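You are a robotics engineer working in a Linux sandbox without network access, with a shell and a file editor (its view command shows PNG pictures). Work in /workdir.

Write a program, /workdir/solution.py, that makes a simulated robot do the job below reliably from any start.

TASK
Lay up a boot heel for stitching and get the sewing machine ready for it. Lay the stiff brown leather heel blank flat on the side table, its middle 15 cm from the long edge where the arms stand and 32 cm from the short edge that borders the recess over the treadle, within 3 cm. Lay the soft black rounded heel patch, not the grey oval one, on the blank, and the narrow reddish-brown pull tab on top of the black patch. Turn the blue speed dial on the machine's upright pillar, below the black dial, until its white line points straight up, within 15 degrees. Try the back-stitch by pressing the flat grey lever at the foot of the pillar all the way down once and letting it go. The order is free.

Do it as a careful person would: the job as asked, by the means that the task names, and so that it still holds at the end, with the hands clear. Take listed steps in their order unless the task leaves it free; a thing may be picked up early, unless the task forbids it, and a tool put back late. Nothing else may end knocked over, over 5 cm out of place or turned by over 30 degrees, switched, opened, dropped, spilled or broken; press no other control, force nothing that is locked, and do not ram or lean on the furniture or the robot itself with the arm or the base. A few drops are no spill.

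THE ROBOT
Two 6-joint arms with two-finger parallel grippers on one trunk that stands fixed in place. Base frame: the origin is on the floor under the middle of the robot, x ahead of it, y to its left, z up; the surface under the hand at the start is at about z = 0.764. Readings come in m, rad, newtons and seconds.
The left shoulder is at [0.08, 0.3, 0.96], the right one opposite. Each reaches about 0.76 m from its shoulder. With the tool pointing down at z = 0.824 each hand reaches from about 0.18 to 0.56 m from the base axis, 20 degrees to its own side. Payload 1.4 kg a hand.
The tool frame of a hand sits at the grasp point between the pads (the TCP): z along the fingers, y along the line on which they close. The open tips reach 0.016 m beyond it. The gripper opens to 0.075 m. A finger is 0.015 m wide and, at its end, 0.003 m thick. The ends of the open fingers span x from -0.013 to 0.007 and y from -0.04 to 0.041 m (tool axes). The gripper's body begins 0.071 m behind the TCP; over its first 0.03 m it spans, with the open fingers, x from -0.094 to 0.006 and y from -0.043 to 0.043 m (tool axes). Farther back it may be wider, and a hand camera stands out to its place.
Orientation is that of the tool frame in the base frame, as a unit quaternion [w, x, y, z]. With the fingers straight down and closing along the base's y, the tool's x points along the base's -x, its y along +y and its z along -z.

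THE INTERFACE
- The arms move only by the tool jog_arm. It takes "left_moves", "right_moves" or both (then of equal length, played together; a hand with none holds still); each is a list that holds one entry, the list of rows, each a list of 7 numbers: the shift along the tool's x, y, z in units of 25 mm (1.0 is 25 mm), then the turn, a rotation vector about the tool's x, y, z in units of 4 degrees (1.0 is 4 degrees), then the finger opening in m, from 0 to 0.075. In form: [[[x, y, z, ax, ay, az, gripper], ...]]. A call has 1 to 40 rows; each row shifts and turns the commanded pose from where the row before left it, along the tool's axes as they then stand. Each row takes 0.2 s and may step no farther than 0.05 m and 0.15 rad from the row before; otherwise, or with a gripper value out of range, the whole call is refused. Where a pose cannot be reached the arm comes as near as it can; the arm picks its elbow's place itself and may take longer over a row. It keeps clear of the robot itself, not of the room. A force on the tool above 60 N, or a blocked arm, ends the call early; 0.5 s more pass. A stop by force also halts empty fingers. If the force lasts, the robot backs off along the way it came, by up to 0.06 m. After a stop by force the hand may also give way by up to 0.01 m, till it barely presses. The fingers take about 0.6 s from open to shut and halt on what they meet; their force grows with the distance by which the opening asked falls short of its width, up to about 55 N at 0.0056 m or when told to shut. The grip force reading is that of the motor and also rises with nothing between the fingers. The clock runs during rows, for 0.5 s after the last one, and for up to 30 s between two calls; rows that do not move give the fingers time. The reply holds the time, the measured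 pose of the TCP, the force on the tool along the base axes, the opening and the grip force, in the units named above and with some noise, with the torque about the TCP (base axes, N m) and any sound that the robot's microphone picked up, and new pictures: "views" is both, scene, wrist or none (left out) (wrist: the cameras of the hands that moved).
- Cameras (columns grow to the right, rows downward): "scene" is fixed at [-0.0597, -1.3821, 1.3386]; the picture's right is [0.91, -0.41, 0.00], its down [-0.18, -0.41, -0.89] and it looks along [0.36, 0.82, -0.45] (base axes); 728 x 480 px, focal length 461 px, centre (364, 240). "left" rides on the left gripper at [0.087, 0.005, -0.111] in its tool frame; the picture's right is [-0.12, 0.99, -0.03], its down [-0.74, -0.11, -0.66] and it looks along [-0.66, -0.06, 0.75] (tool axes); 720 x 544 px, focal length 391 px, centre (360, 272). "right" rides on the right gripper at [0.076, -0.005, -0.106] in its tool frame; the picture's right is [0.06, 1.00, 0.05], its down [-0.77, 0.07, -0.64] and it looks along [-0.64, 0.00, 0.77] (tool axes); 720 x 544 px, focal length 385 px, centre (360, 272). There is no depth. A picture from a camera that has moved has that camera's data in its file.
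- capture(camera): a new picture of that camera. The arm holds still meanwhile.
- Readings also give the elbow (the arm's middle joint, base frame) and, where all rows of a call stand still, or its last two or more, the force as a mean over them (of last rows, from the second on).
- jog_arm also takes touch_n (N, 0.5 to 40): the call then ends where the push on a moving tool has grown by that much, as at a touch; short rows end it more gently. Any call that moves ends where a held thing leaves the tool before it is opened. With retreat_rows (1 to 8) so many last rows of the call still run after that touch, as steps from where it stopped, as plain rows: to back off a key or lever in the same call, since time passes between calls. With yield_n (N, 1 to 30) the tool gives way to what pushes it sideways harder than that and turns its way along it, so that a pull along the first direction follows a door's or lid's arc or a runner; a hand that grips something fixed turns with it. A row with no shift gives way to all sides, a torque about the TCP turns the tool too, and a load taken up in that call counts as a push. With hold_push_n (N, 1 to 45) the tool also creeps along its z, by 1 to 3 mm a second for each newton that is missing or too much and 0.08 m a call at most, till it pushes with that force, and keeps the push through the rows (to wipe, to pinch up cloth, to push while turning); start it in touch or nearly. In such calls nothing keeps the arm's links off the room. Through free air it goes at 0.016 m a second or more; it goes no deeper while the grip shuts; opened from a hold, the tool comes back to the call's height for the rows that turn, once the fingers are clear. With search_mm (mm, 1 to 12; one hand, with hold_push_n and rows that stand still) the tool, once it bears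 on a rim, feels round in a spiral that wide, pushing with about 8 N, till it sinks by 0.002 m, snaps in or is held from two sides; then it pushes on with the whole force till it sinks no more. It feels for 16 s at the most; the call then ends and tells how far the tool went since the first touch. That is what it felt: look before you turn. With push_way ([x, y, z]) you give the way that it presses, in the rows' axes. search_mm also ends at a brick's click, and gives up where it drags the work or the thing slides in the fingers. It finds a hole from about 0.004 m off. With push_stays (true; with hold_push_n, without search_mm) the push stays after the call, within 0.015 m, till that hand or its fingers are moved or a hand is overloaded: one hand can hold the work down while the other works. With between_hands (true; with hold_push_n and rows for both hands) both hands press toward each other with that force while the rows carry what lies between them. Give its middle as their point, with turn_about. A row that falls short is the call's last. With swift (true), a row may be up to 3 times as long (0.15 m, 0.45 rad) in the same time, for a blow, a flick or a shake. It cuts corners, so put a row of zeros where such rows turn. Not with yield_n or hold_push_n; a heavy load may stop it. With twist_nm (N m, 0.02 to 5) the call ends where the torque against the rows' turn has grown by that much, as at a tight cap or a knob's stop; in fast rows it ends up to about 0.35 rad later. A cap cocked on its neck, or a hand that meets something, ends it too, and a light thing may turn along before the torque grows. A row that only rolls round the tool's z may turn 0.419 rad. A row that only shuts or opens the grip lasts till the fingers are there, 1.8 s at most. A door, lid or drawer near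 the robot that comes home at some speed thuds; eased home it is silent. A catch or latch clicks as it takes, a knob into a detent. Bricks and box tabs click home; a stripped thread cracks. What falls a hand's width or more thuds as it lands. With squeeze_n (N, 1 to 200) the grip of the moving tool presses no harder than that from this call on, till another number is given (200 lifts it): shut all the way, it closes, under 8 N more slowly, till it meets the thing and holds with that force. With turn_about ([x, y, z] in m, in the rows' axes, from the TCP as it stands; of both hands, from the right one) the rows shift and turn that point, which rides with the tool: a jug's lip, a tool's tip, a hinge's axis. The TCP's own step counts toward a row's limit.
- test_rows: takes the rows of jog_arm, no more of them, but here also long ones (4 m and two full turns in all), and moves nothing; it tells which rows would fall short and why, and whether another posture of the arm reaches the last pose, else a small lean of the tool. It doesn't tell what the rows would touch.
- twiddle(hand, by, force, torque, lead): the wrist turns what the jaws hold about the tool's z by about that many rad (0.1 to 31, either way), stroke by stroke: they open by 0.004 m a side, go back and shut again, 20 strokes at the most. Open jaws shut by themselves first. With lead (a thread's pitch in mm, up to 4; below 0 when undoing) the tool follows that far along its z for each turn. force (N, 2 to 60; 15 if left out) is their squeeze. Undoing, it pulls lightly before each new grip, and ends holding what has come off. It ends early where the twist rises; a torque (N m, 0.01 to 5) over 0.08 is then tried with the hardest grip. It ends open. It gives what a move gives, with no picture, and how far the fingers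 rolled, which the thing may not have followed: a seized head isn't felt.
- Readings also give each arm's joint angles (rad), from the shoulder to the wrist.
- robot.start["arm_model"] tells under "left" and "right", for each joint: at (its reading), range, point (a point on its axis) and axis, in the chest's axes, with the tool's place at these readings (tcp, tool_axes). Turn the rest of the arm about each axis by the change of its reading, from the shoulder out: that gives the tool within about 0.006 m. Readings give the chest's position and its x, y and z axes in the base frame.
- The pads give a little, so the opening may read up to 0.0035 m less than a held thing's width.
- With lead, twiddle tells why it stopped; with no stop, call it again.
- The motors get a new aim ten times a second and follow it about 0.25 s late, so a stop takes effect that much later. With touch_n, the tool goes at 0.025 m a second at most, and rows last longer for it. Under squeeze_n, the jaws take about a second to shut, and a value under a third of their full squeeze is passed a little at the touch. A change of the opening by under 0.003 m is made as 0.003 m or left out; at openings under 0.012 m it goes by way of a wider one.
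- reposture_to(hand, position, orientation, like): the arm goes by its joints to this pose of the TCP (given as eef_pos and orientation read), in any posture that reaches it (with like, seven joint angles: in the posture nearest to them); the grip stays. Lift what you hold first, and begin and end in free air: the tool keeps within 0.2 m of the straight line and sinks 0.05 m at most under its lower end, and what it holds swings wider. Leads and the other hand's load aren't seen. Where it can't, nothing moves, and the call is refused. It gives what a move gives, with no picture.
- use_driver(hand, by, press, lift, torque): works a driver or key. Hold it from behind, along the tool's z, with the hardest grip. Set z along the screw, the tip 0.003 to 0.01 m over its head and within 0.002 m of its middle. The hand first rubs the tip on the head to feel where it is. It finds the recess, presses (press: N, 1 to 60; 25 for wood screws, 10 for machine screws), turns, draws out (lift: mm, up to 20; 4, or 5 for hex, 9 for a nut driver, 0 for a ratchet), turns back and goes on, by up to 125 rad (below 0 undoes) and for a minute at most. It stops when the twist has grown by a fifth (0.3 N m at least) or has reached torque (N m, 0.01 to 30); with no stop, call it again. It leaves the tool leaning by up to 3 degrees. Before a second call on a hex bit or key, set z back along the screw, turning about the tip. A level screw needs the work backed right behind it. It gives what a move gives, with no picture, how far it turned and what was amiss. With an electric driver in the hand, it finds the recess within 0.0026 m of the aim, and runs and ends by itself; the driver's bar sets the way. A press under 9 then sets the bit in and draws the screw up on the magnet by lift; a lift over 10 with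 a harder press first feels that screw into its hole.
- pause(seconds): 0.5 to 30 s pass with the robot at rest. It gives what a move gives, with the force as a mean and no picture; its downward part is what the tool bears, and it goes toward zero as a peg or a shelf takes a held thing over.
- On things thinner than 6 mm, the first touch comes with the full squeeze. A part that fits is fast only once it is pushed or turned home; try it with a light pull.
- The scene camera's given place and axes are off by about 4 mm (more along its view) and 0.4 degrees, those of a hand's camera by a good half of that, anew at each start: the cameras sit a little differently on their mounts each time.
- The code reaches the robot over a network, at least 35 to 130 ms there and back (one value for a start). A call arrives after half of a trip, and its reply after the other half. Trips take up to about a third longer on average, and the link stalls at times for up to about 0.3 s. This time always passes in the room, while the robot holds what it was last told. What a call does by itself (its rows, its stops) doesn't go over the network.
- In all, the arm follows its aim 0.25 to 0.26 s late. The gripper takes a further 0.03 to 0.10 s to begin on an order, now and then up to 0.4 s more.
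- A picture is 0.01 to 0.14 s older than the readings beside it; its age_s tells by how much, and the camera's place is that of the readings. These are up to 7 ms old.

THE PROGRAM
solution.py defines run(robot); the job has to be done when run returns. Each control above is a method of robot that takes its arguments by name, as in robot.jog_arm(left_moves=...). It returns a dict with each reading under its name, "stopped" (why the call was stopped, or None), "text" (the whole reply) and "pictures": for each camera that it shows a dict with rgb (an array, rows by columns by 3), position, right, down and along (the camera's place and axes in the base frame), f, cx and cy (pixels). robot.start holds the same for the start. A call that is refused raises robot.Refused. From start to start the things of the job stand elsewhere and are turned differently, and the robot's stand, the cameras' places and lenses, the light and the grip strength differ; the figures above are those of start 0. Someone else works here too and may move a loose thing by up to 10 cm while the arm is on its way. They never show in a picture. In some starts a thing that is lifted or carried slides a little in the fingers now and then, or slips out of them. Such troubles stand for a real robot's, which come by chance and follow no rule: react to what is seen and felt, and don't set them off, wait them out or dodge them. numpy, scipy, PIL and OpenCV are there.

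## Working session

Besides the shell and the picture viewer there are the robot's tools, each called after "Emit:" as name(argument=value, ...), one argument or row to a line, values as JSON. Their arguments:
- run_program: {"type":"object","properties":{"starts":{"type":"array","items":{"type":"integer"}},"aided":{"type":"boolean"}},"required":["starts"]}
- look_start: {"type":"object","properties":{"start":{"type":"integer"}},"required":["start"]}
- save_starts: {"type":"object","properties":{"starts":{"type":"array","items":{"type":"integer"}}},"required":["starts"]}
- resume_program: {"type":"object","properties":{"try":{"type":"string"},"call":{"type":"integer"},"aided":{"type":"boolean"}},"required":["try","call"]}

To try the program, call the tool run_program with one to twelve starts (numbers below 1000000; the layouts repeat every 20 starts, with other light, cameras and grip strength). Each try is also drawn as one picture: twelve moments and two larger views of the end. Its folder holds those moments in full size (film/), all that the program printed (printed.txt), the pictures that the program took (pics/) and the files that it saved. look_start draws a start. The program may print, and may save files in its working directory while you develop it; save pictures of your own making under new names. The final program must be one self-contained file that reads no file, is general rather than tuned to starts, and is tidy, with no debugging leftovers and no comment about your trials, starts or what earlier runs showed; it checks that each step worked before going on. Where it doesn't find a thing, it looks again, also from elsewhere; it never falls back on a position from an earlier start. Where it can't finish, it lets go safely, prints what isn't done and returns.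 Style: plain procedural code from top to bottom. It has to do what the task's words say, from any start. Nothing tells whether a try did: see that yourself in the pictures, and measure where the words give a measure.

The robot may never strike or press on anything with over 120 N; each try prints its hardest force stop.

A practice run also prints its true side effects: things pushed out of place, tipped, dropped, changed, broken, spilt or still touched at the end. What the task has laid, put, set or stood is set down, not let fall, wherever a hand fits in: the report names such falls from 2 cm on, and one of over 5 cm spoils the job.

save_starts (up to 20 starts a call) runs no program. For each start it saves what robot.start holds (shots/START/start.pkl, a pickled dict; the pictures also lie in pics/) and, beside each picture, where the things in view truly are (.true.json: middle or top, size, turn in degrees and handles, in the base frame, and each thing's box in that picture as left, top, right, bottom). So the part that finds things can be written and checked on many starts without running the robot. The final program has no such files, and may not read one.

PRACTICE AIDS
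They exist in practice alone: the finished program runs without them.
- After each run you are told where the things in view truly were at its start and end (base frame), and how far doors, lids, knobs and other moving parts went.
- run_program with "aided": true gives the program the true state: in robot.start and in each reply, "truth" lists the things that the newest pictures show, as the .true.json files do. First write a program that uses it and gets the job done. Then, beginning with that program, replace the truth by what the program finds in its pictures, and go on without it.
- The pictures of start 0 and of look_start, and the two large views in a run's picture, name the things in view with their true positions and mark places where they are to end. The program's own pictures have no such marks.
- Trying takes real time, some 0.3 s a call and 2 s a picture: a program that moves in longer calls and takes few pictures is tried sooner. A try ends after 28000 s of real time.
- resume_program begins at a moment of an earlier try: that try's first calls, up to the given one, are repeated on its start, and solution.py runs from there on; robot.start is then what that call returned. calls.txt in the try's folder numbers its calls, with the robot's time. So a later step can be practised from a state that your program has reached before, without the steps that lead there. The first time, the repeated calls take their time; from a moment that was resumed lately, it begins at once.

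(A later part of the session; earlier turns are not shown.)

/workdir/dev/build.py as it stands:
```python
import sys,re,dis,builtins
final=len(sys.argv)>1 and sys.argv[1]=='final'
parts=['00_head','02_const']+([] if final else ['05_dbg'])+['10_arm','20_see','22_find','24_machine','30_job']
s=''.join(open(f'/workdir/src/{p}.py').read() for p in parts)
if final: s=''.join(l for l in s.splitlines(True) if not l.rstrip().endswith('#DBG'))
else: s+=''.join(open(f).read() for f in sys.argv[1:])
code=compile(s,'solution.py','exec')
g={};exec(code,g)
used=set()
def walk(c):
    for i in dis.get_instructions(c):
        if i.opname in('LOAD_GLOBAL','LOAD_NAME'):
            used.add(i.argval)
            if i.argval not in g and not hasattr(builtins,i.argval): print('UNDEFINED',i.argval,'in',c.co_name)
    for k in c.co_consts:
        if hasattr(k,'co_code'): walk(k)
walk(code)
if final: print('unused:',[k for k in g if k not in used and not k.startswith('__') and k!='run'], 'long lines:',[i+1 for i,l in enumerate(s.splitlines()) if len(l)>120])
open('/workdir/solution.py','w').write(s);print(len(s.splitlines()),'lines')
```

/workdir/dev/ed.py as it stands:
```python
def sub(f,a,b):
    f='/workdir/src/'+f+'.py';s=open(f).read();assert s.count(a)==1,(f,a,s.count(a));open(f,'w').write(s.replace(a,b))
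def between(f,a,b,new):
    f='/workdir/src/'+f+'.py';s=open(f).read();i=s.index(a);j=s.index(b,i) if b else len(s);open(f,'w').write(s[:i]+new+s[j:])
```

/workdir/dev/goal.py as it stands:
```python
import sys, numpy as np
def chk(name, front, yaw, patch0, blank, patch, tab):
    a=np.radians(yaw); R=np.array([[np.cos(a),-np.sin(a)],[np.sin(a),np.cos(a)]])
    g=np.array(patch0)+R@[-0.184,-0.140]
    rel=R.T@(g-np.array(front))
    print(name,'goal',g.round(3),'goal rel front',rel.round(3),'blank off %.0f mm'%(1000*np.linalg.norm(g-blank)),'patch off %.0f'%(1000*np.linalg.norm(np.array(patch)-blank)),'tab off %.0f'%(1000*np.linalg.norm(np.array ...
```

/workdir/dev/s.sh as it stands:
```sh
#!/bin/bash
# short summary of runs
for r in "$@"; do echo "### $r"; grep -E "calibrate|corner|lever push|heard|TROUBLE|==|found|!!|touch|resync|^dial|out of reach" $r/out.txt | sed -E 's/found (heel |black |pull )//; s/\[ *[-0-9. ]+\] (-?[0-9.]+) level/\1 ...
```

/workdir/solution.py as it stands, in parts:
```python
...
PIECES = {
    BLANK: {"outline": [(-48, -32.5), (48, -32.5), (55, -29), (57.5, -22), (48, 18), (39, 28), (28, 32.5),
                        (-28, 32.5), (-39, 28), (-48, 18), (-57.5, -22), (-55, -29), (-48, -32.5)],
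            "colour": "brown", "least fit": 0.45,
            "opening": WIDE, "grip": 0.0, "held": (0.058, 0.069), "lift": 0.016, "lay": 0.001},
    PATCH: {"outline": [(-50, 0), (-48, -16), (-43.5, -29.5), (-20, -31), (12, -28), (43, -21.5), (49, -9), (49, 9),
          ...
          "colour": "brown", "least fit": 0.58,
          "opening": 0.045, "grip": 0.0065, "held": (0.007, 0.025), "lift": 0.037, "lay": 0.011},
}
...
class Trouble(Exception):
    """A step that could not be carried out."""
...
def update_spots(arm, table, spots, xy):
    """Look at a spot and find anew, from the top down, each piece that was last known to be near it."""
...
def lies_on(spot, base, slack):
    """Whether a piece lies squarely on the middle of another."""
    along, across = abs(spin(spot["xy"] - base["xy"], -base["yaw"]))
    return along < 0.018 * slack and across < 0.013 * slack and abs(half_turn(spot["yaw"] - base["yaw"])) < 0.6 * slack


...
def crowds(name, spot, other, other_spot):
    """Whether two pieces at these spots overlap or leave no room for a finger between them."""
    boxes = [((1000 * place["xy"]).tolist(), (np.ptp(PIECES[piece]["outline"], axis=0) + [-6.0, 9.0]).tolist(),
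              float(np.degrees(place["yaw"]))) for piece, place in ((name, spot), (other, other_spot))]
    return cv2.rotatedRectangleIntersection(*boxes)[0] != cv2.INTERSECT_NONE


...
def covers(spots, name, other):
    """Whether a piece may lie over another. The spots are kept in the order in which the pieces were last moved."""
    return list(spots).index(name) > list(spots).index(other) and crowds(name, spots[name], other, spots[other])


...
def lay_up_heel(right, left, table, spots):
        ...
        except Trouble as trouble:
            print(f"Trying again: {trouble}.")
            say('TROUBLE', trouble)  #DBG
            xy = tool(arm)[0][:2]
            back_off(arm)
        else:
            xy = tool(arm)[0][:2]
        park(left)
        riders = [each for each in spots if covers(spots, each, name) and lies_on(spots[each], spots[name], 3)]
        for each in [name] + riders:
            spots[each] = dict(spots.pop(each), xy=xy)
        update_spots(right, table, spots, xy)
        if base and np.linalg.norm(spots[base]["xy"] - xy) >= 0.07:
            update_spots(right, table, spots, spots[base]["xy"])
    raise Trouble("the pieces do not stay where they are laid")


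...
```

Emit:
resume_program(
  try="030_start607",
  call=123,
  aided=true,
)

```text
start 607: the program ran to its end; ended at 761 s after 258 calls; force stops 0; side effects: none; picture: runs/035_start607/film.png
truly, at the start (base frame, m): speed dial middle [0.617, 0.201, 0.926], turned to 55.0 degrees (shut -60.0, open 60.0); reverse lever middle [0.581, 0.257, 0.828], turned to -0.0 degrees (shut 0.0, open 14.0); flat heel counter blank middle [0.269, -0.035, 0.753], turned 1.0 degrees; front of the side table top [0.321, -0.518, 0.751], turned -89.0 degrees; black heel patch middle [0.517, 0.025, 0.752], its own corners [[0.474, 0.054, 0.752], [0.474, -0.006, 0.752], [0.561, 0.004, 0.752], [0.56, 0.047, 0.752]], 100% lying open; brown pull tab middle [0.531, -0.185, 0.752], its own corners [[0.468, -0.173, 0.752], [0.468, -0.2, 0.752], [0.593, -0.198, 0.752], [0.593, -0.171, 0.752]], 100% lying open; grey toe patch middle [0.294, -0.399, 0.752], its own corners [[0.248, -0.37, 0.752], [0.255, -0.436, 0.752], [0.339, -0.417, 0.752], [0.334, -0.372, 0.752]], 100% lying open; stitch length dial middle [0.615, 0.231, 1.011], turned to 0.0 degrees (shut -60.0, open 60.0); boot buckle middle [0.672, -0.364, 0.813], turned -53.0 degrees; power switch middle [0.6, 0.188, 1.113], turned to 12.0 degrees (shut -12.0, open 12.0); spare boot upper middle [0.736, -0.398, 0.778], its own corners [[0.481, -0.355, 0.756], [0.494, -0.603, 0.752], [0.991, -0.451, 0.752], [0.862, -0.25, 0.751]], 93% lying open; blue pre-tension knob middle [0.592, 0.484, 1.119], turned to 0.0 degrees (shut -90.0, open 90.0); empty bobbin middle [0.648, 0.082, 0.76], turned -78.0 degrees; green winder key middle [0.657, -0.058, 0.81], slid to -0.0 (shut 0.0, open 0.002); boot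 buckle middle [0.751, -0.314, 0.816], turned -69.0 degrees; hook cover middle [0.655, 0.554, 0.916], turned to -0.0 degrees (shut 0.0, open 120.0)
truly, at the end (base frame, m): speed dial middle [0.617, 0.201, 0.926], turned to -2.3 degrees (shut -60.0, open 60.0); reverse lever middle [0.581, 0.257, 0.828], turned to -0.0 degrees (shut 0.0, open 14.0); flat heel counter blank middle [0.329, -0.109, 0.753], turned 3.0 degrees; front of the side table top [0.321, -0.518, 0.751], turned -89.0 degrees; black heel patch middle [0.328, -0.118, 0.758], its own corners [[0.283, -0.091, 0.755], [0.286, -0.15, 0.755], [0.372, -0.137, 0.76], [0.37, -0.095, 0.756]], 100% lying open; brown pull tab middle [0.326, -0.108, 0.761], its own corners [[0.263, -0.095, 0.756], [0.263, -0.122, 0.759], [0.388, -0.121, 0.765], [0.388, -0.095, 0.759]], 100% lying open; grey toe patch middle [0.294, -0.399, 0.752], its own corners [[0.248, -0.37, 0.752], [0.255, -0.436, 0.752], [0.339, -0.417, 0.752], [0.334, -0.372, 0.752]], 100% lying open; stitch length dial middle [0.615, 0.231, 1.011], turned to 0.0 degrees (shut -60.0, open 60.0); hook cover middle [0.655, 0.554, 0.916], turned to -0.0 degrees (shut 0.0, open 120.0); roller foot middle [0.643, 0.607, 0.947], turned to -0.0 degrees (shut 0.0, open 360.0); presser bar middle [0.648, 0.601, 0.977], slid to -0.0 (shut 0.0, open 0.012); boot buckle middle [0.672, -0.364, 0.813], turned -53.0 degrees; black buckle strap middle [0.568, -0.665, 0.752], its own corners [[0.487, -0.652, 0.752], [0.488, -0.68, 0.752], [0.649, -0.676, 0.752], [0.649, -0.65, 0.752]], 100% lying open; spare boot upper middle [0.736, -0.398, 0.778], its own corners [[0.481, -0.355, 0.756], [0.494, -0.603, 0.752], [0.991, -0.451, 0.752], [0.862, -0.25, 0.751]], 93%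 lying open; boot upper at the machine middle [0.618, 0.698, 0.769], its own corners [[0.386, 0.748, 0.696], [0.386, 0.497, 0.71], [0.871, 0.64, 0.755], [0.744, 0.844, 0.751]], 93% lying open; tan test scrap middle [0.54, -0.755, 0.752], its own corners [[0.497, -0.714, 0.752], [0.491, -0.787, 0.752], [0.583, -0.791, 0.752], [0.588, -0.728, 0.752]], 100% lying open
truly, parts that move: speed dial turns from -60 (shut) to 60 (open) degrees: 55 at the start, -2.3 to 55 on the way, -2.3 at the end; reverse lever turns from 0 (shut) to 14 (open) degrees: -0 at the start, -0 to -0 on the way, -0 at the end; stitch length dial turns from -60 (shut) to 60 (open) degrees: 0 at the start, 0 to 0 on the way, 0 at the end; power switch turns from -12 (shut) to 12 (open) degrees: 12 at the start, 12 to 12 on the way, 12 at the end; blue pre-tension knob turns from -90 (shut) to 90 (open) degrees: 0 at the start, 0 to 0 on the way, 0 at the end; green winder key slides from 0 (shut) to 2 (open) mm: -0 at the start, -0 to -0 on the way, -0 at the end; hook cover turns from 0 (shut) to 120 (open) degrees: -0 at the start, -0 to -0 on the way, -0 at the end; roller foot turns from 0 (shut) to 360 (open) degrees: -0 at the start, -0 to -0 on the way, -0 at the end
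start ('blank', [0.33, -0.111, 0.753]) ('patch', [0.318, -0.097, 0.756]) ('l tab', [0.322, -0.106, 0.757])
(True, None)
nudged ('blank', [0.33, -0.112, 0.753]) ('patch', [0.327, -0.109, 0.756]) ('l tab', [0.331, -0.117, 0.757])
upset1 ('blank', [0.33, -0.112, 0.753]) ('patch', [0.347, -0.157, 0.754]) ('l tab', [0.349, -0.166, 0.755])
(True, None)
mended1 ('blank', [0.33, -0.112, 0.753]) ('patch', [0.327, -0.119, 0.758]) ('l tab', [0.329, -0.11, 0.761])
upset2 ('blank', [0.33, -0.112, 0.753]) ('patch', [0.329, -0.126, 0.757]) ('l tab', [0.354, -0.083, 0.755])
(True, None)
mended2 ('blank', [0.329, -0.109, 0.753]) ('patch', [0.328, -0.118, 0.758]) ('l tab', [0.326, -0.108, 0.761])
```

```bash
cd /workdir && dev/s.sh runs/035* | sed -E 's/ err [-0-9. ]+//g'
```

```text
### runs/035_start607
resync;resync; tab .75 2; patch .76 9; blank .68 0
== 0 black patch -> .3287 -.1108 heel blank right lean -9;!! DRAG .3156 -.0969 13. -14.; tab .72 2; patch .73 9; blank .58 0
== UPSET 1;!! DRAG .3282 -.1141 20. -50.; tab .58 -9; patch .72 -2; blank .79 0
== 0 pull tab -> .4033 -.2101 None right lean -3;!! DRAG .4032 -.1716 80. .; tab .75 -11
== 1 pull tab -> .4033 -.2101 None right lean 9; tab .88 -10;touch 2.4; tab .93 -8
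== 2 pull tab -> .3433 -.2111 None right lean 6; tab .94 -8;touch -1.6; tab .84 10; patch .76 8
== 3 pull tab -> .4633 -.209 None right lean -3;!! DRAG .4001 -.2003 70. .; tab .82 10
== 4 pull tab -> .4633 -.209 None right lean 6; tab .96 9;touch 1.4; tab .96 1
== 5 black patch -> .3274 -.1086 heel blank right lean -6; patch .90 7;touch -1.3; blank .76 0; patch .80 1; blank .63 0
== 6 pull tab -> .3277 -.1087 black patch right lean 18; tab .91 1;touch 1.2; patch .58 1; tab .78 -0; patch .73 1; blank .67 -1
== 7 black patch -> .3269 -.1103 heel blank right lean -6;!! DRAG .3285 -.1263 -2. 16.; tab .79 -1; patch .71 -1; blank .62 -0
== UPSET 2;!! DRAG .3828 -.1076 30. 35.; tab .88 1; patch .66 6; blank .48 4
== 0 black patch -> .3264 -.1061 heel blank right lean -6;!! DRAG .327 -.1223 -1. 16.; patch .81 5; tab .62 -3; not blank .43 .3346 -.0948 168; blank .45 73
== 1 pull tab -> .3398 -.0112 None right lean -3;!! DRAG .4058 -.0783 48. 12.; tab .87 -4
== 2 pull tab -> .3998 -.0101 None right lean 6; tab .93 -5;touch .3; tab .96 1
== 3 black patch -> .3093 -.1077 heel blank right lean -6;!! DRAG .3641 -.1194 57. -16.; patch .77 -7; blank .80 0
== 4 black patch -> .3266 -.1088 heel blank right lean 3;!! DRAG .4186 -.1324 40. .; patch .77 -9; blank .83 0
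== 5 black patch -> .3268 -.1084 heel blank right lean 9; patch .87 -9;touch -.1; blank .70 3; patch .81 2; blank .68 3
== 6 pull tab -> .3265 -.1062 black patch right lean 6; tab .97 1;touch .5; patch .60 2; tab .75 1; patch .73 5; blank .64 2
== 7 black patch -> .3271 -.1074 heel blank right lean -6;!! DRAG .3285 -.1211 -2. 13.; tab .76 0; patch .69 3; blank .59 2;
```

```bash
cd /workdir && python3 - <<'EOF'
exec(open('/workdir/dev/ed.py').read())
sub('02_const','"lift": 0.037, "lay": 0.011','"lift": 0.037, "lay": 0.013')
between('30_job','''        riders = [each''','''    raise Trouble("the pieces do not stay''','''        nearby = [each for each in spots if each != name and crowds(name, spots[name], each, spots[each])]
        riders = [each for each in nearby if covers(spots, each, name) and lies_on(spots[each], spots[name], 3)]
        for each in [name] + riders:
            spots[each] = dict(spots.pop(each), xy=xy)
        update_spots(right, table, spots, xy)
        for each in PIECES:
            if (each == base or each in nearby) and np.linalg.norm(spots[each]["xy"] - xy) >= 0.07:
                xy = spots[each]["xy"]
                update_spots(right, table, spots, xy)
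''')
EOF
python3 dev/build.py final && cp solution.py dev/solution_036.py; sed -n '/^def lay_up_heel/,/do not stay/p' solution.py
```

```text
unused: [] long lines: []
1027 lines
def lay_up_heel(right, left, table, spots):
    """Move one piece at a time, looking at the outcome of each move, until the stack lies at the goal."""
    for count in range(20):
        job = next_move(table, spots, 1.0 if count < 10 else 1.4)
        if job is None:
            return
        name, target, base = job
        arm, lean, stop = plan_carry(right, left, table, spots, name, target)
        if stop is not target:
            target, base = stop, None
        if arm is left:
            park(right)
        try:
            if not slide(arm, table, spots, name):
                level = take(arm, table, spots, name, lean)
                if level is not None:
                    lay(arm, table, name, target, base, lean, level)
        except Trouble as trouble:
            print(f"Trying again: {trouble}.")
            xy = tool(arm)[0][:2]
            back_off(arm)
        else:
            xy = tool(arm)[0][:2]
        park(left)
        nearby = [each for each in spots if each != name and crowds(name, spots[name], each, spots[each])]
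        riders = [each for each in nearby if covers(spots, each, name) and lies_on(spots[each], spots[name], 3)]
        for each in [name] + riders:
            spots[each] = dict(spots.pop(each), xy=xy)
        update_spots(right, table, spots, xy)
        for each in PIECES:
            if (each == base or each in nearby) and np.linalg.norm(spots[each]["xy"] - xy) >= 0.07:
                xy = spots[each]["xy"]
                update_spots(right, table, spots, xy)
    raise Trouble("the pieces do not stay where they are laid")
```

Emit:
run_program(
  starts=[607,701,705,707,714],
  aided=false,
)

```text
start 607: the program ran to its end; ended at 229 s after 123 calls; force stops 0; side effects: none; picture: runs/036_start607/film.png
truly, at the start (base frame, m): speed dial middle [0.617, 0.201, 0.926], turned to 55.0 degrees (shut -60.0, open 60.0); reverse lever middle [0.581, 0.257, 0.828], turned to -0.0 degrees (shut 0.0, open 14.0); flat heel counter blank middle [0.269, -0.035, 0.753], turned 1.0 degrees; front of the side table top [0.321, -0.518, 0.751], turned -89.0 degrees; black heel patch middle [0.517, 0.025, 0.752], its own corners [[0.474, 0.054, 0.752], [0.474, -0.006, 0.752], [0.561, 0.004, 0.752], [0.56, 0.047, 0.752]], 100% lying open; brown pull tab middle [0.531, -0.185, 0.752], its own corners [[0.468, -0.173, 0.752], [0.468, -0.2, 0.752], [0.593, -0.198, 0.752], [0.593, -0.171, 0.752]], 100% lying open; grey toe patch middle [0.294, -0.399, 0.752], its own corners [[0.248, -0.37, 0.752], [0.255, -0.436, 0.752], [0.339, -0.417, 0.752], [0.334, -0.372, 0.752]], 100% lying open; stitch length dial middle [0.615, 0.231, 1.011], turned to 0.0 degrees (shut -60.0, open 60.0); boot buckle middle [0.672, -0.364, 0.813], turned -53.0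 degrees; power switch middle [0.6, 0.188, 1.113], turned to 12.0 degrees (shut -12.0, open 12.0); spare boot upper middle [0.736, -0.398, 0.778], its own corners [[0.481, -0.355, 0.756], [0.494, -0.603, 0.752], [0.991, -0.451, 0.752], [0.862, -0.25, 0.751]], 93% lying open; blue pre-tension knob middle [0.592, 0.484, 1.119], turned to 0.0 degrees (shut -90.0, open 90.0); empty bobbin middle [0.648, 0.082, 0.76], turned -78.0 degrees; green winder key middle [0.657, -0.058, 0.81], slid to -0.0 (shut 0.0, open 0.002); boot buckle middle [0.751, -0.314, 0.816], turned -69.0 degrees; hook cover middle [0.655, 0.554, 0.916], turned to -0.0 degrees (shut 0.0, open 120.0)
truly, at the end (base frame, m): speed dial middle [0.617, 0.201, 0.926], turned to -3.0 degrees (shut -60.0, open 60.0); reverse lever middle [0.581, 0.257, 0.828], turned to -0.0 degrees (shut 0.0, open 14.0); flat heel counter blank middle [0.329, -0.112, 0.753], turned 0.0 degrees; front of the side table top [0.321, -0.518, 0.751], turned -89.0 degrees; black heel patch middle [0.326, -0.115, 0.756], its own corners [[0.283, -0.086, 0.756], [0.283, -0.145, 0.756], [0.37, -0.137, 0.756], [0.369, -0.093, 0.756]], 100% lying open; brown pull tab middle [0.327, -0.116, 0.758], its own corners [[0.265, -0.102, 0.757], [0.265, -0.129, 0.757], [0.39, -0.129, 0.757], [0.39, -0.103, 0.757]], 100% lying open; grey toe patch middle [0.294, -0.399, 0.752], its own corners [[0.248, -0.37, 0.752], [0.255, -0.436, 0.752], [0.339, -0.417, 0.752], [0.334, -0.372, 0.752]], 100% lying open; stitch length dial middle [0.615, 0.231, 1.011], turned to 0.0 degrees (shut -60.0, open 60.0); hook cover middle [0.655, 0.554, 0.916], turned to -0.0 degrees (shut 0.0, open 120.0); roller foot middle [0.643, 0.607, 0.947], turned to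 -0.0 degrees (shut 0.0, open 360.0); presser bar middle [0.648, 0.601, 0.977], slid to -0.0 (shut 0.0, open 0.012); boot buckle middle [0.672, -0.364, 0.813], turned -53.0 degrees; black buckle strap middle [0.568, -0.665, 0.752], its own corners [[0.487, -0.652, 0.752], [0.488, -0.68, 0.752], [0.649, -0.676, 0.752], [0.649, -0.65, 0.752]], 100% lying open; spare boot upper middle [0.736, -0.398, 0.778], its own corners [[0.481, -0.355, 0.756], [0.494, -0.603, 0.752], [0.991, -0.451, 0.752], [0.862, -0.25, 0.751]], 93% lying open; boot upper at the machine middle [0.618, 0.698, 0.769], its own corners [[0.386, 0.748, 0.696], [0.386, 0.497, 0.71], [0.871, 0.64, 0.755], [0.744, 0.844, 0.751]], 93% lying open; tan test scrap middle [0.54, -0.755, 0.752], its own corners [[0.497, -0.714, 0.752], [0.491, -0.787, 0.752], [0.583, -0.791, 0.752], [0.588, -0.728, 0.752]], 100% lying open
truly, parts that move: speed dial turns from -60 (shut) to 60 (open) degrees: 55 at the start, -3 to 55 on the way, -3 at the end; reverse lever turns from 0 (shut) to 14 (open) degrees: -0 at the start, -0 to 14 on the way, -0 at the end; stitch length dial turns from -60 (shut) to 60 (open) degrees: 0 at the start, 0 to 0 on the way, 0 at the end; power switch turns from -12 (shut) to 12 (open) degrees: 12 at the start, 12 to 12 on the way, 12 at the end; blue pre-tension knob turns from -90 (shut) to 90 (open) degrees: 0 at the start, 0 to 0 on the way, 0 at the end; green winder key slides from 0 (shut) to 2 (open) mm: -0 at the start, -0 to -0 on the way, -0 at the end; hook cover turns from 0 (shut) to 120 (open) degrees: -0 at the start, -0 to -0 on the way, -0 at the end; winder spindle turns from 0 (shut) to 360 (open) degrees: 0 at the start, 0 to 0 on the way, 0 at the end
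All done.

start 701: the program ran to its end; ended at 233 s after 124 calls; force stops 0; side effects: none; picture: runs/036_start701/film.png
truly, at the start (base frame, m): speed dial middle [0.624, 0.196, 0.942], turned to 55.0 degrees (shut -60.0, open 60.0); reverse lever middle [0.584, 0.248, 0.844], turned to -0.0 degrees (shut 0.0, open 14.0); flat heel counter blank middle [0.418, -0.077, 0.769], turned 6.0 degrees; front of the side table top [0.392, -0.547, 0.767], turned -84.0 degrees; black heel patch middle [0.541, 0.011, 0.768], its own corners [[0.494, 0.036, 0.768], [0.501, -0.023, 0.768], [0.586, -0.006, 0.768], [0.581, 0.037, 0.768]], 100% lying open; brown pull tab middle [0.572, -0.197, 0.768], its own corners [[0.508, -0.19, 0.768], [0.511, -0.217, 0.768], [0.635, -0.204, 0.768], [0.633, -0.177, 0.768]], 100% lying open; grey toe patch middle [0.355, -0.43, 0.768], its own corners [[0.306, -0.405, 0.768], [0.319, -0.471, 0.768], [0.401, -0.444, 0.768], [0.392, -0.4, 0.768]], 100% lying open; stitch length dial middle [0.62, 0.225, 1.027], turned to 0.0 degrees (shut -60.0, open 60.0); power switch middle [0.609, 0.181, 1.13], turned to 12.0 degrees (shut -12.0, open 12.0); boot buckle middle [0.729, -0.363, 0.829], turned -48.0 degrees; knee lifter middle [0.562, 0.307, 0.567], turned to -0.0 degrees (shut 0.0, open 14.0); winder spindle middle [0.705, -0.118, 0.829], turned to 0.0 degrees (shut 0.0, open 360.0); black bobbin middle [0.682, 0.085, 0.776], turned -85.0 degrees; green winder key middle [0.687, -0.059, 0.826], slid to -0.0 (shut 0.0, open 0.002); grey bobbin middle [0.686, 0.048, 0.776], turned -85.0 degrees; spare boot upper middle [0.795, -0.392, 0.795], its own corners [[0.537, -0.37, 0.772], [0.572, -0.616, 0.768], [1.053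, -0.422, 0.768], [0.907, -0.233, 0.768]], 93% lying open
truly, at the end (base frame, m): speed dial middle [0.624, 0.196, 0.942], turned to 0.6 degrees (shut -60.0, open 60.0); reverse lever middle [0.584, 0.248, 0.844], turned to -0.0 degrees (shut 0.0, open 14.0); flat heel counter blank middle [0.374, -0.146, 0.769], turned 7.0 degrees; front of the side table top [0.392, -0.547, 0.767], turned -84.0 degrees; black heel patch middle [0.374, -0.144, 0.772], its own corners [[0.327, -0.12, 0.772], [0.334, -0.179, 0.772], [0.419, -0.161, 0.772], [0.414, -0.118, 0.772]], 100% lying open; brown pull tab middle [0.371, -0.144, 0.774], its own corners [[0.307, -0.138, 0.774], [0.31, -0.165, 0.774], [0.434, -0.151, 0.774], [0.431, -0.124, 0.774]], 100% lying open; grey toe patch middle [0.355, -0.43, 0.768], its own corners [[0.306, -0.405, 0.768], [0.319, -0.471, 0.768], [0.401, -0.444, 0.768], [0.392, -0.4, 0.768]], 100% lying open; hook cover middle [0.632, 0.55, 0.932], turned to -0.0 degrees (shut 0.0, open 120.0); stitch length dial middle [0.62, 0.225, 1.027], turned to 0.0 degrees (shut -60.0, open 60.0); boot upper at the machine middle [0.583, 0.69, 0.785], its own corners [[0.347, 0.72, 0.713], [0.369, 0.47, 0.726], [0.84, 0.654, 0.772], [0.696, 0.847, 0.768]], 93% lying open; power switch middle [0.609, 0.181, 1.13], turned to 12.0 degrees (shut -12.0, open 12.0); boot buckle middle [0.729, -0.363, 0.829], turned -48.0 degrees; black buckle strap middle [0.651, -0.671, 0.768], its own corners [[0.569, -0.665, 0.768], [0.572, -0.694, 0.768], [0.732, -0.676, 0.768], [0.729, -0.65, 0.768]], 100% lying open
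truly, parts that move: speed dial turns from -60 (shut) to 60 (open) degrees: 55 at the start, 0.6 to 55 on the way, 0.6 at the end; reverse lever turns from 0 (shut) to 14 (open) degrees: -0 at the start, -0 to 14 on the way, -0 at the end; stitch length dial turns from -60 (shut) to 60 (open) degrees: 0 at the start, 0 to 0 on the way, 0 at the end; power switch turns from -12 (shut) to 12 (open) degrees: 12 at the start, 12 to 12 on the way, 12 at the end; knee lifter turns from 0 (shut) to 14 (open) degrees: -0 at the start, -0 to -0 on the way, -0 at the end; winder spindle turns from 0 (shut) to 360 (open) degrees: 0 at the start, 0 to 0 on the way, 0 at the end; green winder key slides from 0 (shut) to 2 (open) mm: -0 at the start, -0 to -0 on the way, -0 at the end; handwheel turns from 0 (shut) to 360 (open) degrees: 0 at the start, 0 to 0 on the way, 0 at the end
All done.

start 705: the program ran to its end; ended at 241 s after 125 calls; force stops 0; side effects: none; picture: runs/036_start705/film.png
truly, at the start (base frame, m): speed dial middle [0.641, 0.188, 0.938], turned to 55.0 degrees (shut -60.0, open 60.0); reverse lever middle [0.603, 0.242, 0.84], turned to -0.0 degrees (shut 0.0, open 14.0); flat heel counter blank middle [0.419, 0.01, 0.765], turned 3.0 degrees; black heel patch middle [0.55, 0.007, 0.764], its own corners [[0.505, 0.034, 0.764], [0.508, -0.025, 0.764], [0.594, -0.012, 0.764], [0.592, 0.031, 0.764]], 100% lying open; brown pull tab middle [0.572, -0.202, 0.764], its own corners [[0.509, -0.193, 0.764], [0.511, -0.219, 0.764], [0.636, -0.212, 0.764], [0.634, -0.185, 0.764]], 100% lying open; grey toe patch middle [0.345, -0.426, 0.764], its own corners [[0.298, -0.4, 0.764], [0.308, -0.465, 0.764], [0.391, -0.442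, 0.764], [0.384, -0.398, 0.764]], 100% lying open; stitch length dial middle [0.639, 0.217, 1.023], turned to 0.0 degrees (shut -60.0, open 60.0); boot buckle middle [0.722, -0.375, 0.825], turned -50.0 degrees; power switch middle [0.625, 0.174, 1.126], turned to 12.0 degrees (shut -12.0, open 12.0); winder spindle middle [0.708, -0.129, 0.824], turned to 0.0 degrees (shut 0.0, open 360.0); knee lifter middle [0.584, 0.302, 0.563], turned to -0.0 degrees (shut 0.0, open 14.0); green winder key middle [0.693, -0.07, 0.822], slid to -0.0 (shut 0.0, open 0.002); black bobbin middle [0.685, 0.071, 0.772], turned -87.0 degrees; spare boot upper middle [0.787, -0.406, 0.791], its own corners [[0.531, -0.374, 0.768], [0.555, -0.621, 0.764], [1.044, -0.447, 0.764], [0.906, -0.252, 0.764]], 93% lying open; boot buckle middle [0.799, -0.321, 0.829], turned -66.0 degrees; grey bobbin middle [0.687, 0.033, 0.772], turned -87.0 degrees
truly, at the end (base frame, m): speed dial middle [0.641, 0.188, 0.938], turned to 0.3 degrees (shut -60.0, open 60.0); reverse lever middle [0.603, 0.242, 0.84], turned to -0.0 degrees (shut 0.0, open 14.0); flat heel counter blank middle [0.378, -0.144, 0.765], turned 4.0 degrees; front of the side table top [0.378, -0.545, 0.763], turned -87.0 degrees; black heel patch middle [0.375, -0.144, 0.768], its own corners [[0.33, -0.118, 0.768], [0.334, -0.177, 0.768], [0.42, -0.163, 0.768], [0.417, -0.119, 0.768]], 100% lying open; brown pull tab middle [0.374, -0.146, 0.77], its own corners [[0.311, -0.137, 0.77], [0.313, -0.164, 0.77], [0.437, -0.156, 0.77], [0.436, -0.129, 0.77]], 100% lying open; grey toe patch middle [0.345, -0.426, 0.764], its own corners [[0.298, -0.4, 0.764], [0.308, -0.465, 0.764], [0.391, -0.442, 0.764], [0.384, -0.398, 0.764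]], 100% lying open; stitch length dial middle [0.639, 0.217, 1.023], turned to 0.0 degrees (shut -60.0, open 60.0); boot buckle middle [0.722, -0.375, 0.825], turned -50.0 degrees; boot upper at the machine middle [0.621, 0.684, 0.781], its own corners [[0.386, 0.724, 0.709], [0.398, 0.473, 0.722], [0.876, 0.637, 0.768], [0.74, 0.836, 0.764]], 93% lying open; power switch middle [0.625, 0.174, 1.126], turned to 12.0 degrees (shut -12.0, open 12.0); black buckle strap middle [0.631, -0.68, 0.764], its own corners [[0.55, -0.67, 0.764], [0.552, -0.699, 0.764], [0.712, -0.688, 0.764], [0.711, -0.662, 0.764]], 100% lying open
truly, parts that move: speed dial turns from -60 (shut) to 60 (open) degrees: 55 at the start, 0.3 to 55 on the way, 0.3 at the end; reverse lever turns from 0 (shut) to 14 (open) degrees: -0 at the start, -0 to 14 on the way, -0 at the end; stitch length dial turns from -60 (shut) to 60 (open) degrees: 0 at the start, 0 to 0 on the way, 0 at the end; power switch turns from -12 (shut) to 12 (open) degrees: 12 at the start, 12 to 12 on the way, 12 at the end; winder spindle turns from 0 (shut) to 360 (open) degrees: 0 at the start, 0 to 0 on the way, 0 at the end; knee lifter turns from 0 (shut) to 14 (open) degrees: -0 at the start, -0 to -0 on the way, -0 at the end; green winder key slides from 0 (shut) to 2 (open) mm: -0 at the start, -0 to -0 on the way, -0 at the end; handwheel turns from 0 (shut) to 360 (open) degrees: 0 at the start, 0 to 0 on the way, 0 at the end
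All done.

start 707: the program ran to its end; ended at 226 s after 118 calls; force stops 0; side effects: none; picture: runs/036_start707/film.png
truly, at the start (base frame, m): speed dial middle [0.617, 0.201, 0.926], turned to 55.0 degrees (shut -60.0, open 60.0); reverse lever middle [0.581, 0.257, 0.828], turned to -0.0 degrees (shut 0.0, open 14.0); flat heel counter blank middle [0.269, -0.035, 0.753], turned 1.0 degrees; front of the side table top [0.321, -0.518, 0.751], turned -89.0 degrees; black heel patch middle [0.517, 0.025, 0.752], its own corners [[0.474, 0.054, 0.752], [0.474, -0.006, 0.752], [0.561, 0.004, 0.752], [0.56, 0.047, 0.752]], 100% lying open; brown pull tab middle [0.531, -0.185, 0.752], its own corners [[0.468, -0.173, 0.752], [0.468, -0.2, 0.752], [0.593, -0.198, 0.752], [0.593, -0.171, 0.752]], 100% lying open; grey toe patch middle [0.294, -0.399, 0.752], its own corners [[0.248, -0.37, 0.752], [0.255, -0.436, 0.752], [0.339, -0.417, 0.752], [0.334, -0.372, 0.752]], 100% lying open; stitch length dial middle [0.615, 0.231, 1.011], turned to 0.0 degrees (shut -60.0, open 60.0); boot buckle middle [0.672, -0.364, 0.813], turned -53.0 degrees; power switch middle [0.6, 0.188, 1.113], turned to 12.0 degrees (shut -12.0, open 12.0); winder spindle middle [0.67, -0.118, 0.812], turned to 0.0 degrees (shut 0.0, open 360.0); black bobbin middle [0.607, 0.073, 0.76], turned -78.0 degrees; spare boot upper middle [0.736, -0.398, 0.778], its own corners [[0.481, -0.355, 0.756], [0.494, -0.603, 0.752], [0.991, -0.451, 0.752], [0.862, -0.25, 0.751]], 93% lying open; empty bobbin middle [0.648, 0.082, 0.76], turned -78.0 degrees; boot buckle middle [0.751, -0.314, 0.816], turned -69.0 degrees; hook cover middle [0.655, 0.554, 0.916], turned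 to -0.0 degrees (shut 0.0, open 120.0)
truly, at the end (base frame, m): reverse lever middle [0.581, 0.257, 0.828], turned to -0.0 degrees (shut 0.0, open 14.0); flat heel counter blank middle [0.331, -0.118, 0.753], turned 0.0 degrees; front of the side table top [0.321, -0.518, 0.751], turned -89.0 degrees; black heel patch middle [0.33, -0.118, 0.756], its own corners [[0.286, -0.089, 0.756], [0.287, -0.148, 0.756], [0.374, -0.139, 0.756], [0.373, -0.096, 0.756]], 100% lying open; brown pull tab middle [0.334, -0.119, 0.757], its own corners [[0.272, -0.105, 0.757], [0.272, -0.132, 0.757], [0.397, -0.132, 0.757], [0.397, -0.105, 0.757]], 100% lying open; grey toe patch middle [0.294, -0.399, 0.752], its own corners [[0.248, -0.37, 0.752], [0.255, -0.436, 0.752], [0.339, -0.417, 0.752], [0.334, -0.372, 0.752]], 100% lying open; thread tension nut middle [0.593, 0.531, 1.047], turned to 0.0 degrees (shut -90.0, open 90.0); blue pre-tension knob middle [0.592, 0.484, 1.119], turned to 0.0 degrees (shut -90.0, open 90.0); stitch length dial middle [0.615, 0.231, 1.011], turned to 0.0 degrees (shut -60.0, open 60.0); hook cover middle [0.655, 0.554, 0.916], turned to -0.0 degrees (shut 0.0, open 120.0); roller foot middle [0.643, 0.607, 0.947], turned to -0.0 degrees (shut 0.0, open 360.0); presser bar middle [0.648, 0.601, 0.977], slid to -0.0 (shut 0.0, open 0.012); boot buckle middle [0.672, -0.364, 0.813], turned -53.0 degrees; power switch middle [0.6, 0.188, 1.113], turned to 12.0 degrees (shut -12.0, open 12.0); black buckle strap middle [0.568, -0.665, 0.752], its own corners [[0.487, -0.652, 0.752], [0.488, -0.68, 0.752], [0.649, -0.676, 0.752], [0.649, -0.65, 0.752]], 100% lying open; spare boot upper middle [0.736, -0.398, 0.778], its own corners [[0.481, -0.355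, 0.756], [0.494, -0.603, 0.752], [0.991, -0.451, 0.752], [0.862, -0.25, 0.751]], 93% lying open
truly, parts that move: speed dial turns from -60 (shut) to 60 (open) degrees: 55 at the start, -1.9 to 55 on the way, -1.9 at the end; reverse lever turns from 0 (shut) to 14 (open) degrees: -0 at the start, -0 to 14 on the way, -0 at the end; stitch length dial turns from -60 (shut) to 60 (open) degrees: 0 at the start, 0 to 0 on the way, 0 at the end; power switch turns from -12 (shut) to 12 (open) degrees: 12 at the start, 12 to 12 on the way, 12 at the end; winder spindle turns from 0 (shut) to 360 (open) degrees: 0 at the start, 0 to 0 on the way, 0 at the end; hook cover turns from 0 (shut) to 120 (open) degrees: -0 at the start, -0 to -0 on the way, -0 at the end; green winder key slides from 0 (shut) to 2 (open) mm: -0 at the start, -0 to -0 on the way, -0 at the end; roller foot turns from 0 (shut) to 360 (open) degrees: -0 at the start, -0 to -0 on the way, -0 at the end
All done.

start 714: the program ran to its end; ended at 256 s after 130 calls; force stops 0; side effects: none; picture: runs/036_start714/film.png
truly, at the start (base frame, m): speed dial middle [0.648, 0.179, 0.93], turned to 55.0 degrees (shut -60.0, open 60.0); reverse lever middle [0.613, 0.235, 0.832], turned to -0.0 degrees (shut 0.0, open 14.0); flat heel counter blank middle [0.267, -0.047, 0.757], turned 1.0 degrees; front of the side table top [0.354, -0.542, 0.755], turned -89.0 degrees; black heel patch middle [0.549, 0.002, 0.756], its own corners [[0.505, 0.031, 0.756], [0.506, -0.029, 0.756], [0.593, -0.019, 0.756], [0.592, 0.025, 0.756]], 100% lying open; brown pull tab middle [0.563, -0.208, 0.756], its own corners [[0.5, -0.196, 0.756], [0.501, -0.222, 0.756], [0.626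, -0.22, 0.756], [0.625, -0.193, 0.756]], 100% lying open; grey toe patch middle [0.327, -0.422, 0.756], its own corners [[0.281, -0.394, 0.756], [0.288, -0.46, 0.756], [0.371, -0.44, 0.756], [0.367, -0.395, 0.756]], 100% lying open; stitch length dial middle [0.647, 0.209, 1.015], turned to 0.0 degrees (shut -60.0, open 60.0); boot buckle middle [0.705, -0.387, 0.817], turned -53.0 degrees; power switch middle [0.631, 0.165, 1.117], turned to 12.0 degrees (shut -12.0, open 12.0); black bobbin middle [0.658, 0.066, 0.764], turned -107.0 degrees; spare boot upper middle [0.769, -0.421, 0.783], its own corners [[0.514, -0.377, 0.76], [0.527, -0.626, 0.756], [1.024, -0.473, 0.756], [0.894, -0.272, 0.756]], 93% lying open; knee lifter middle [0.595, 0.295, 0.555], turned to -0.0 degrees (shut 0.0, open 14.0); grey bobbin middle [0.647, 0.03, 0.764], turned -107.0 degrees; boot buckle middle [0.784, -0.336, 0.82], turned -69.0 degrees; red bobbin middle [0.636, -0.007, 0.764], turned -107.0 degrees
truly, at the end (base frame, m): speed dial middle [0.648, 0.179, 0.93], turned to -0.2 degrees (shut -60.0, open 60.0); reverse lever middle [0.613, 0.235, 0.832], turned to -0.0 degrees (shut 0.0, open 14.0); flat heel counter blank middle [0.371, -0.136, 0.757], turned 0.0 degrees; front of the side table top [0.354, -0.542, 0.755], turned -89.0 degrees; black heel patch middle [0.37, -0.137, 0.76], its own corners [[0.326, -0.108, 0.76], [0.327, -0.167, 0.76], [0.414, -0.158, 0.76], [0.413, -0.114, 0.76]], 100% lying open; brown pull tab middle [0.37, -0.138, 0.762], its own corners [[0.307, -0.125, 0.762], [0.308, -0.152, 0.762], [0.433, -0.15, 0.761], [0.432, -0.123, 0.761]], 100% lying open; grey toe patch middle [0.327, -0.422, 0.756], its own corners [[0.281, -0.394, 0.756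], [0.288, -0.46, 0.756], [0.371, -0.44, 0.756], [0.367, -0.395, 0.756]], 100% lying open; hook cover middle [0.686, 0.531, 0.92], turned to -0.0 degrees (shut 0.0, open 120.0); stitch length dial middle [0.647, 0.209, 1.015], turned to 0.0 degrees (shut -60.0, open 60.0); boot buckle middle [0.705, -0.387, 0.817], turned -53.0 degrees; boot buckle middle [0.582, 0.71, 0.806], turned -55.0 degrees; black buckle strap middle [0.601, -0.687, 0.756], its own corners [[0.52, -0.675, 0.756], [0.521, -0.703, 0.756], [0.682, -0.699, 0.756], [0.682, -0.673, 0.756]], 100% lying open; power switch middle [0.631, 0.165, 1.117], turned to 12.0 degrees (shut -12.0, open 12.0); boot upper at the machine middle [0.648, 0.675, 0.773], its own corners [[0.416, 0.725, 0.7], [0.417, 0.474, 0.714], [0.901, 0.618, 0.759], [0.774, 0.822, 0.756]], 93% lying open
truly, parts that move: speed dial turns from -60 (shut) to 60 (open) degrees: 55 at the start, -0.2 to 55 on the way, -0.2 at the end; reverse lever turns from 0 (shut) to 14 (open) degrees: -0 at the start, -0 to 14 on the way, -0 at the end; stitch length dial turns from -60 (shut) to 60 (open) degrees: 0 at the start, 0 to 0 on the way, 0 at the end; power switch turns from -12 (shut) to 12 (open) degrees: 12 at the start, 12 to 12 on the way, 12 at the end; knee lifter turns from 0 (shut) to 14 (open) degrees: -0 at the start, -0 to -0 on the way, -0 at the end; winder spindle turns from 0 (shut) to 360 (open) degrees: 0 at the start, 0 to 0 on the way, 0 at the end; green winder key slides from 0 (shut) to 2 (open) mm: -0 at the start, -0 to -0 on the way, -0 at the end; hook cover turns from 0 (shut) to 120 (open) degrees: -0 at the start, -0 to -0 on the way, -0 at the end
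All done.
```

```bash
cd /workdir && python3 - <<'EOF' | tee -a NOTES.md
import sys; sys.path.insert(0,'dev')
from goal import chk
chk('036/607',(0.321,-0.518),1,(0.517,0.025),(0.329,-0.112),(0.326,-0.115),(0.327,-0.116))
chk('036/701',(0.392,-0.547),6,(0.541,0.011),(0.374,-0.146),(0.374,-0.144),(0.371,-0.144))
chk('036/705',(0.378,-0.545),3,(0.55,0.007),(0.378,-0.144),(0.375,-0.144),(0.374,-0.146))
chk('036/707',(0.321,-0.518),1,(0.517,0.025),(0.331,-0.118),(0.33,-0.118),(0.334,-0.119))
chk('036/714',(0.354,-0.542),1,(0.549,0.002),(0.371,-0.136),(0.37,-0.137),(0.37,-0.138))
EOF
```

```text
036/607 goal [ 0.335 -0.118] goal rel front [0.021 0.399] blank off 9 mm patch off 4 tab off 1
036/701 goal [ 0.373 -0.147] goal rel front [0.023 0.399] blank off 2 mm patch off 2 tab off 3
036/705 goal [ 0.374 -0.142] goal rel front [0.017 0.402] blank off 5 mm patch off 3 tab off 2
036/707 goal [ 0.335 -0.118] goal rel front [0.021 0.399] blank off 4 mm patch off 1 tab off 4
036/714 goal [ 0.367 -0.141] goal rel front [0.02  0.401] blank off 6 mm patch off 1 tab off 1
```

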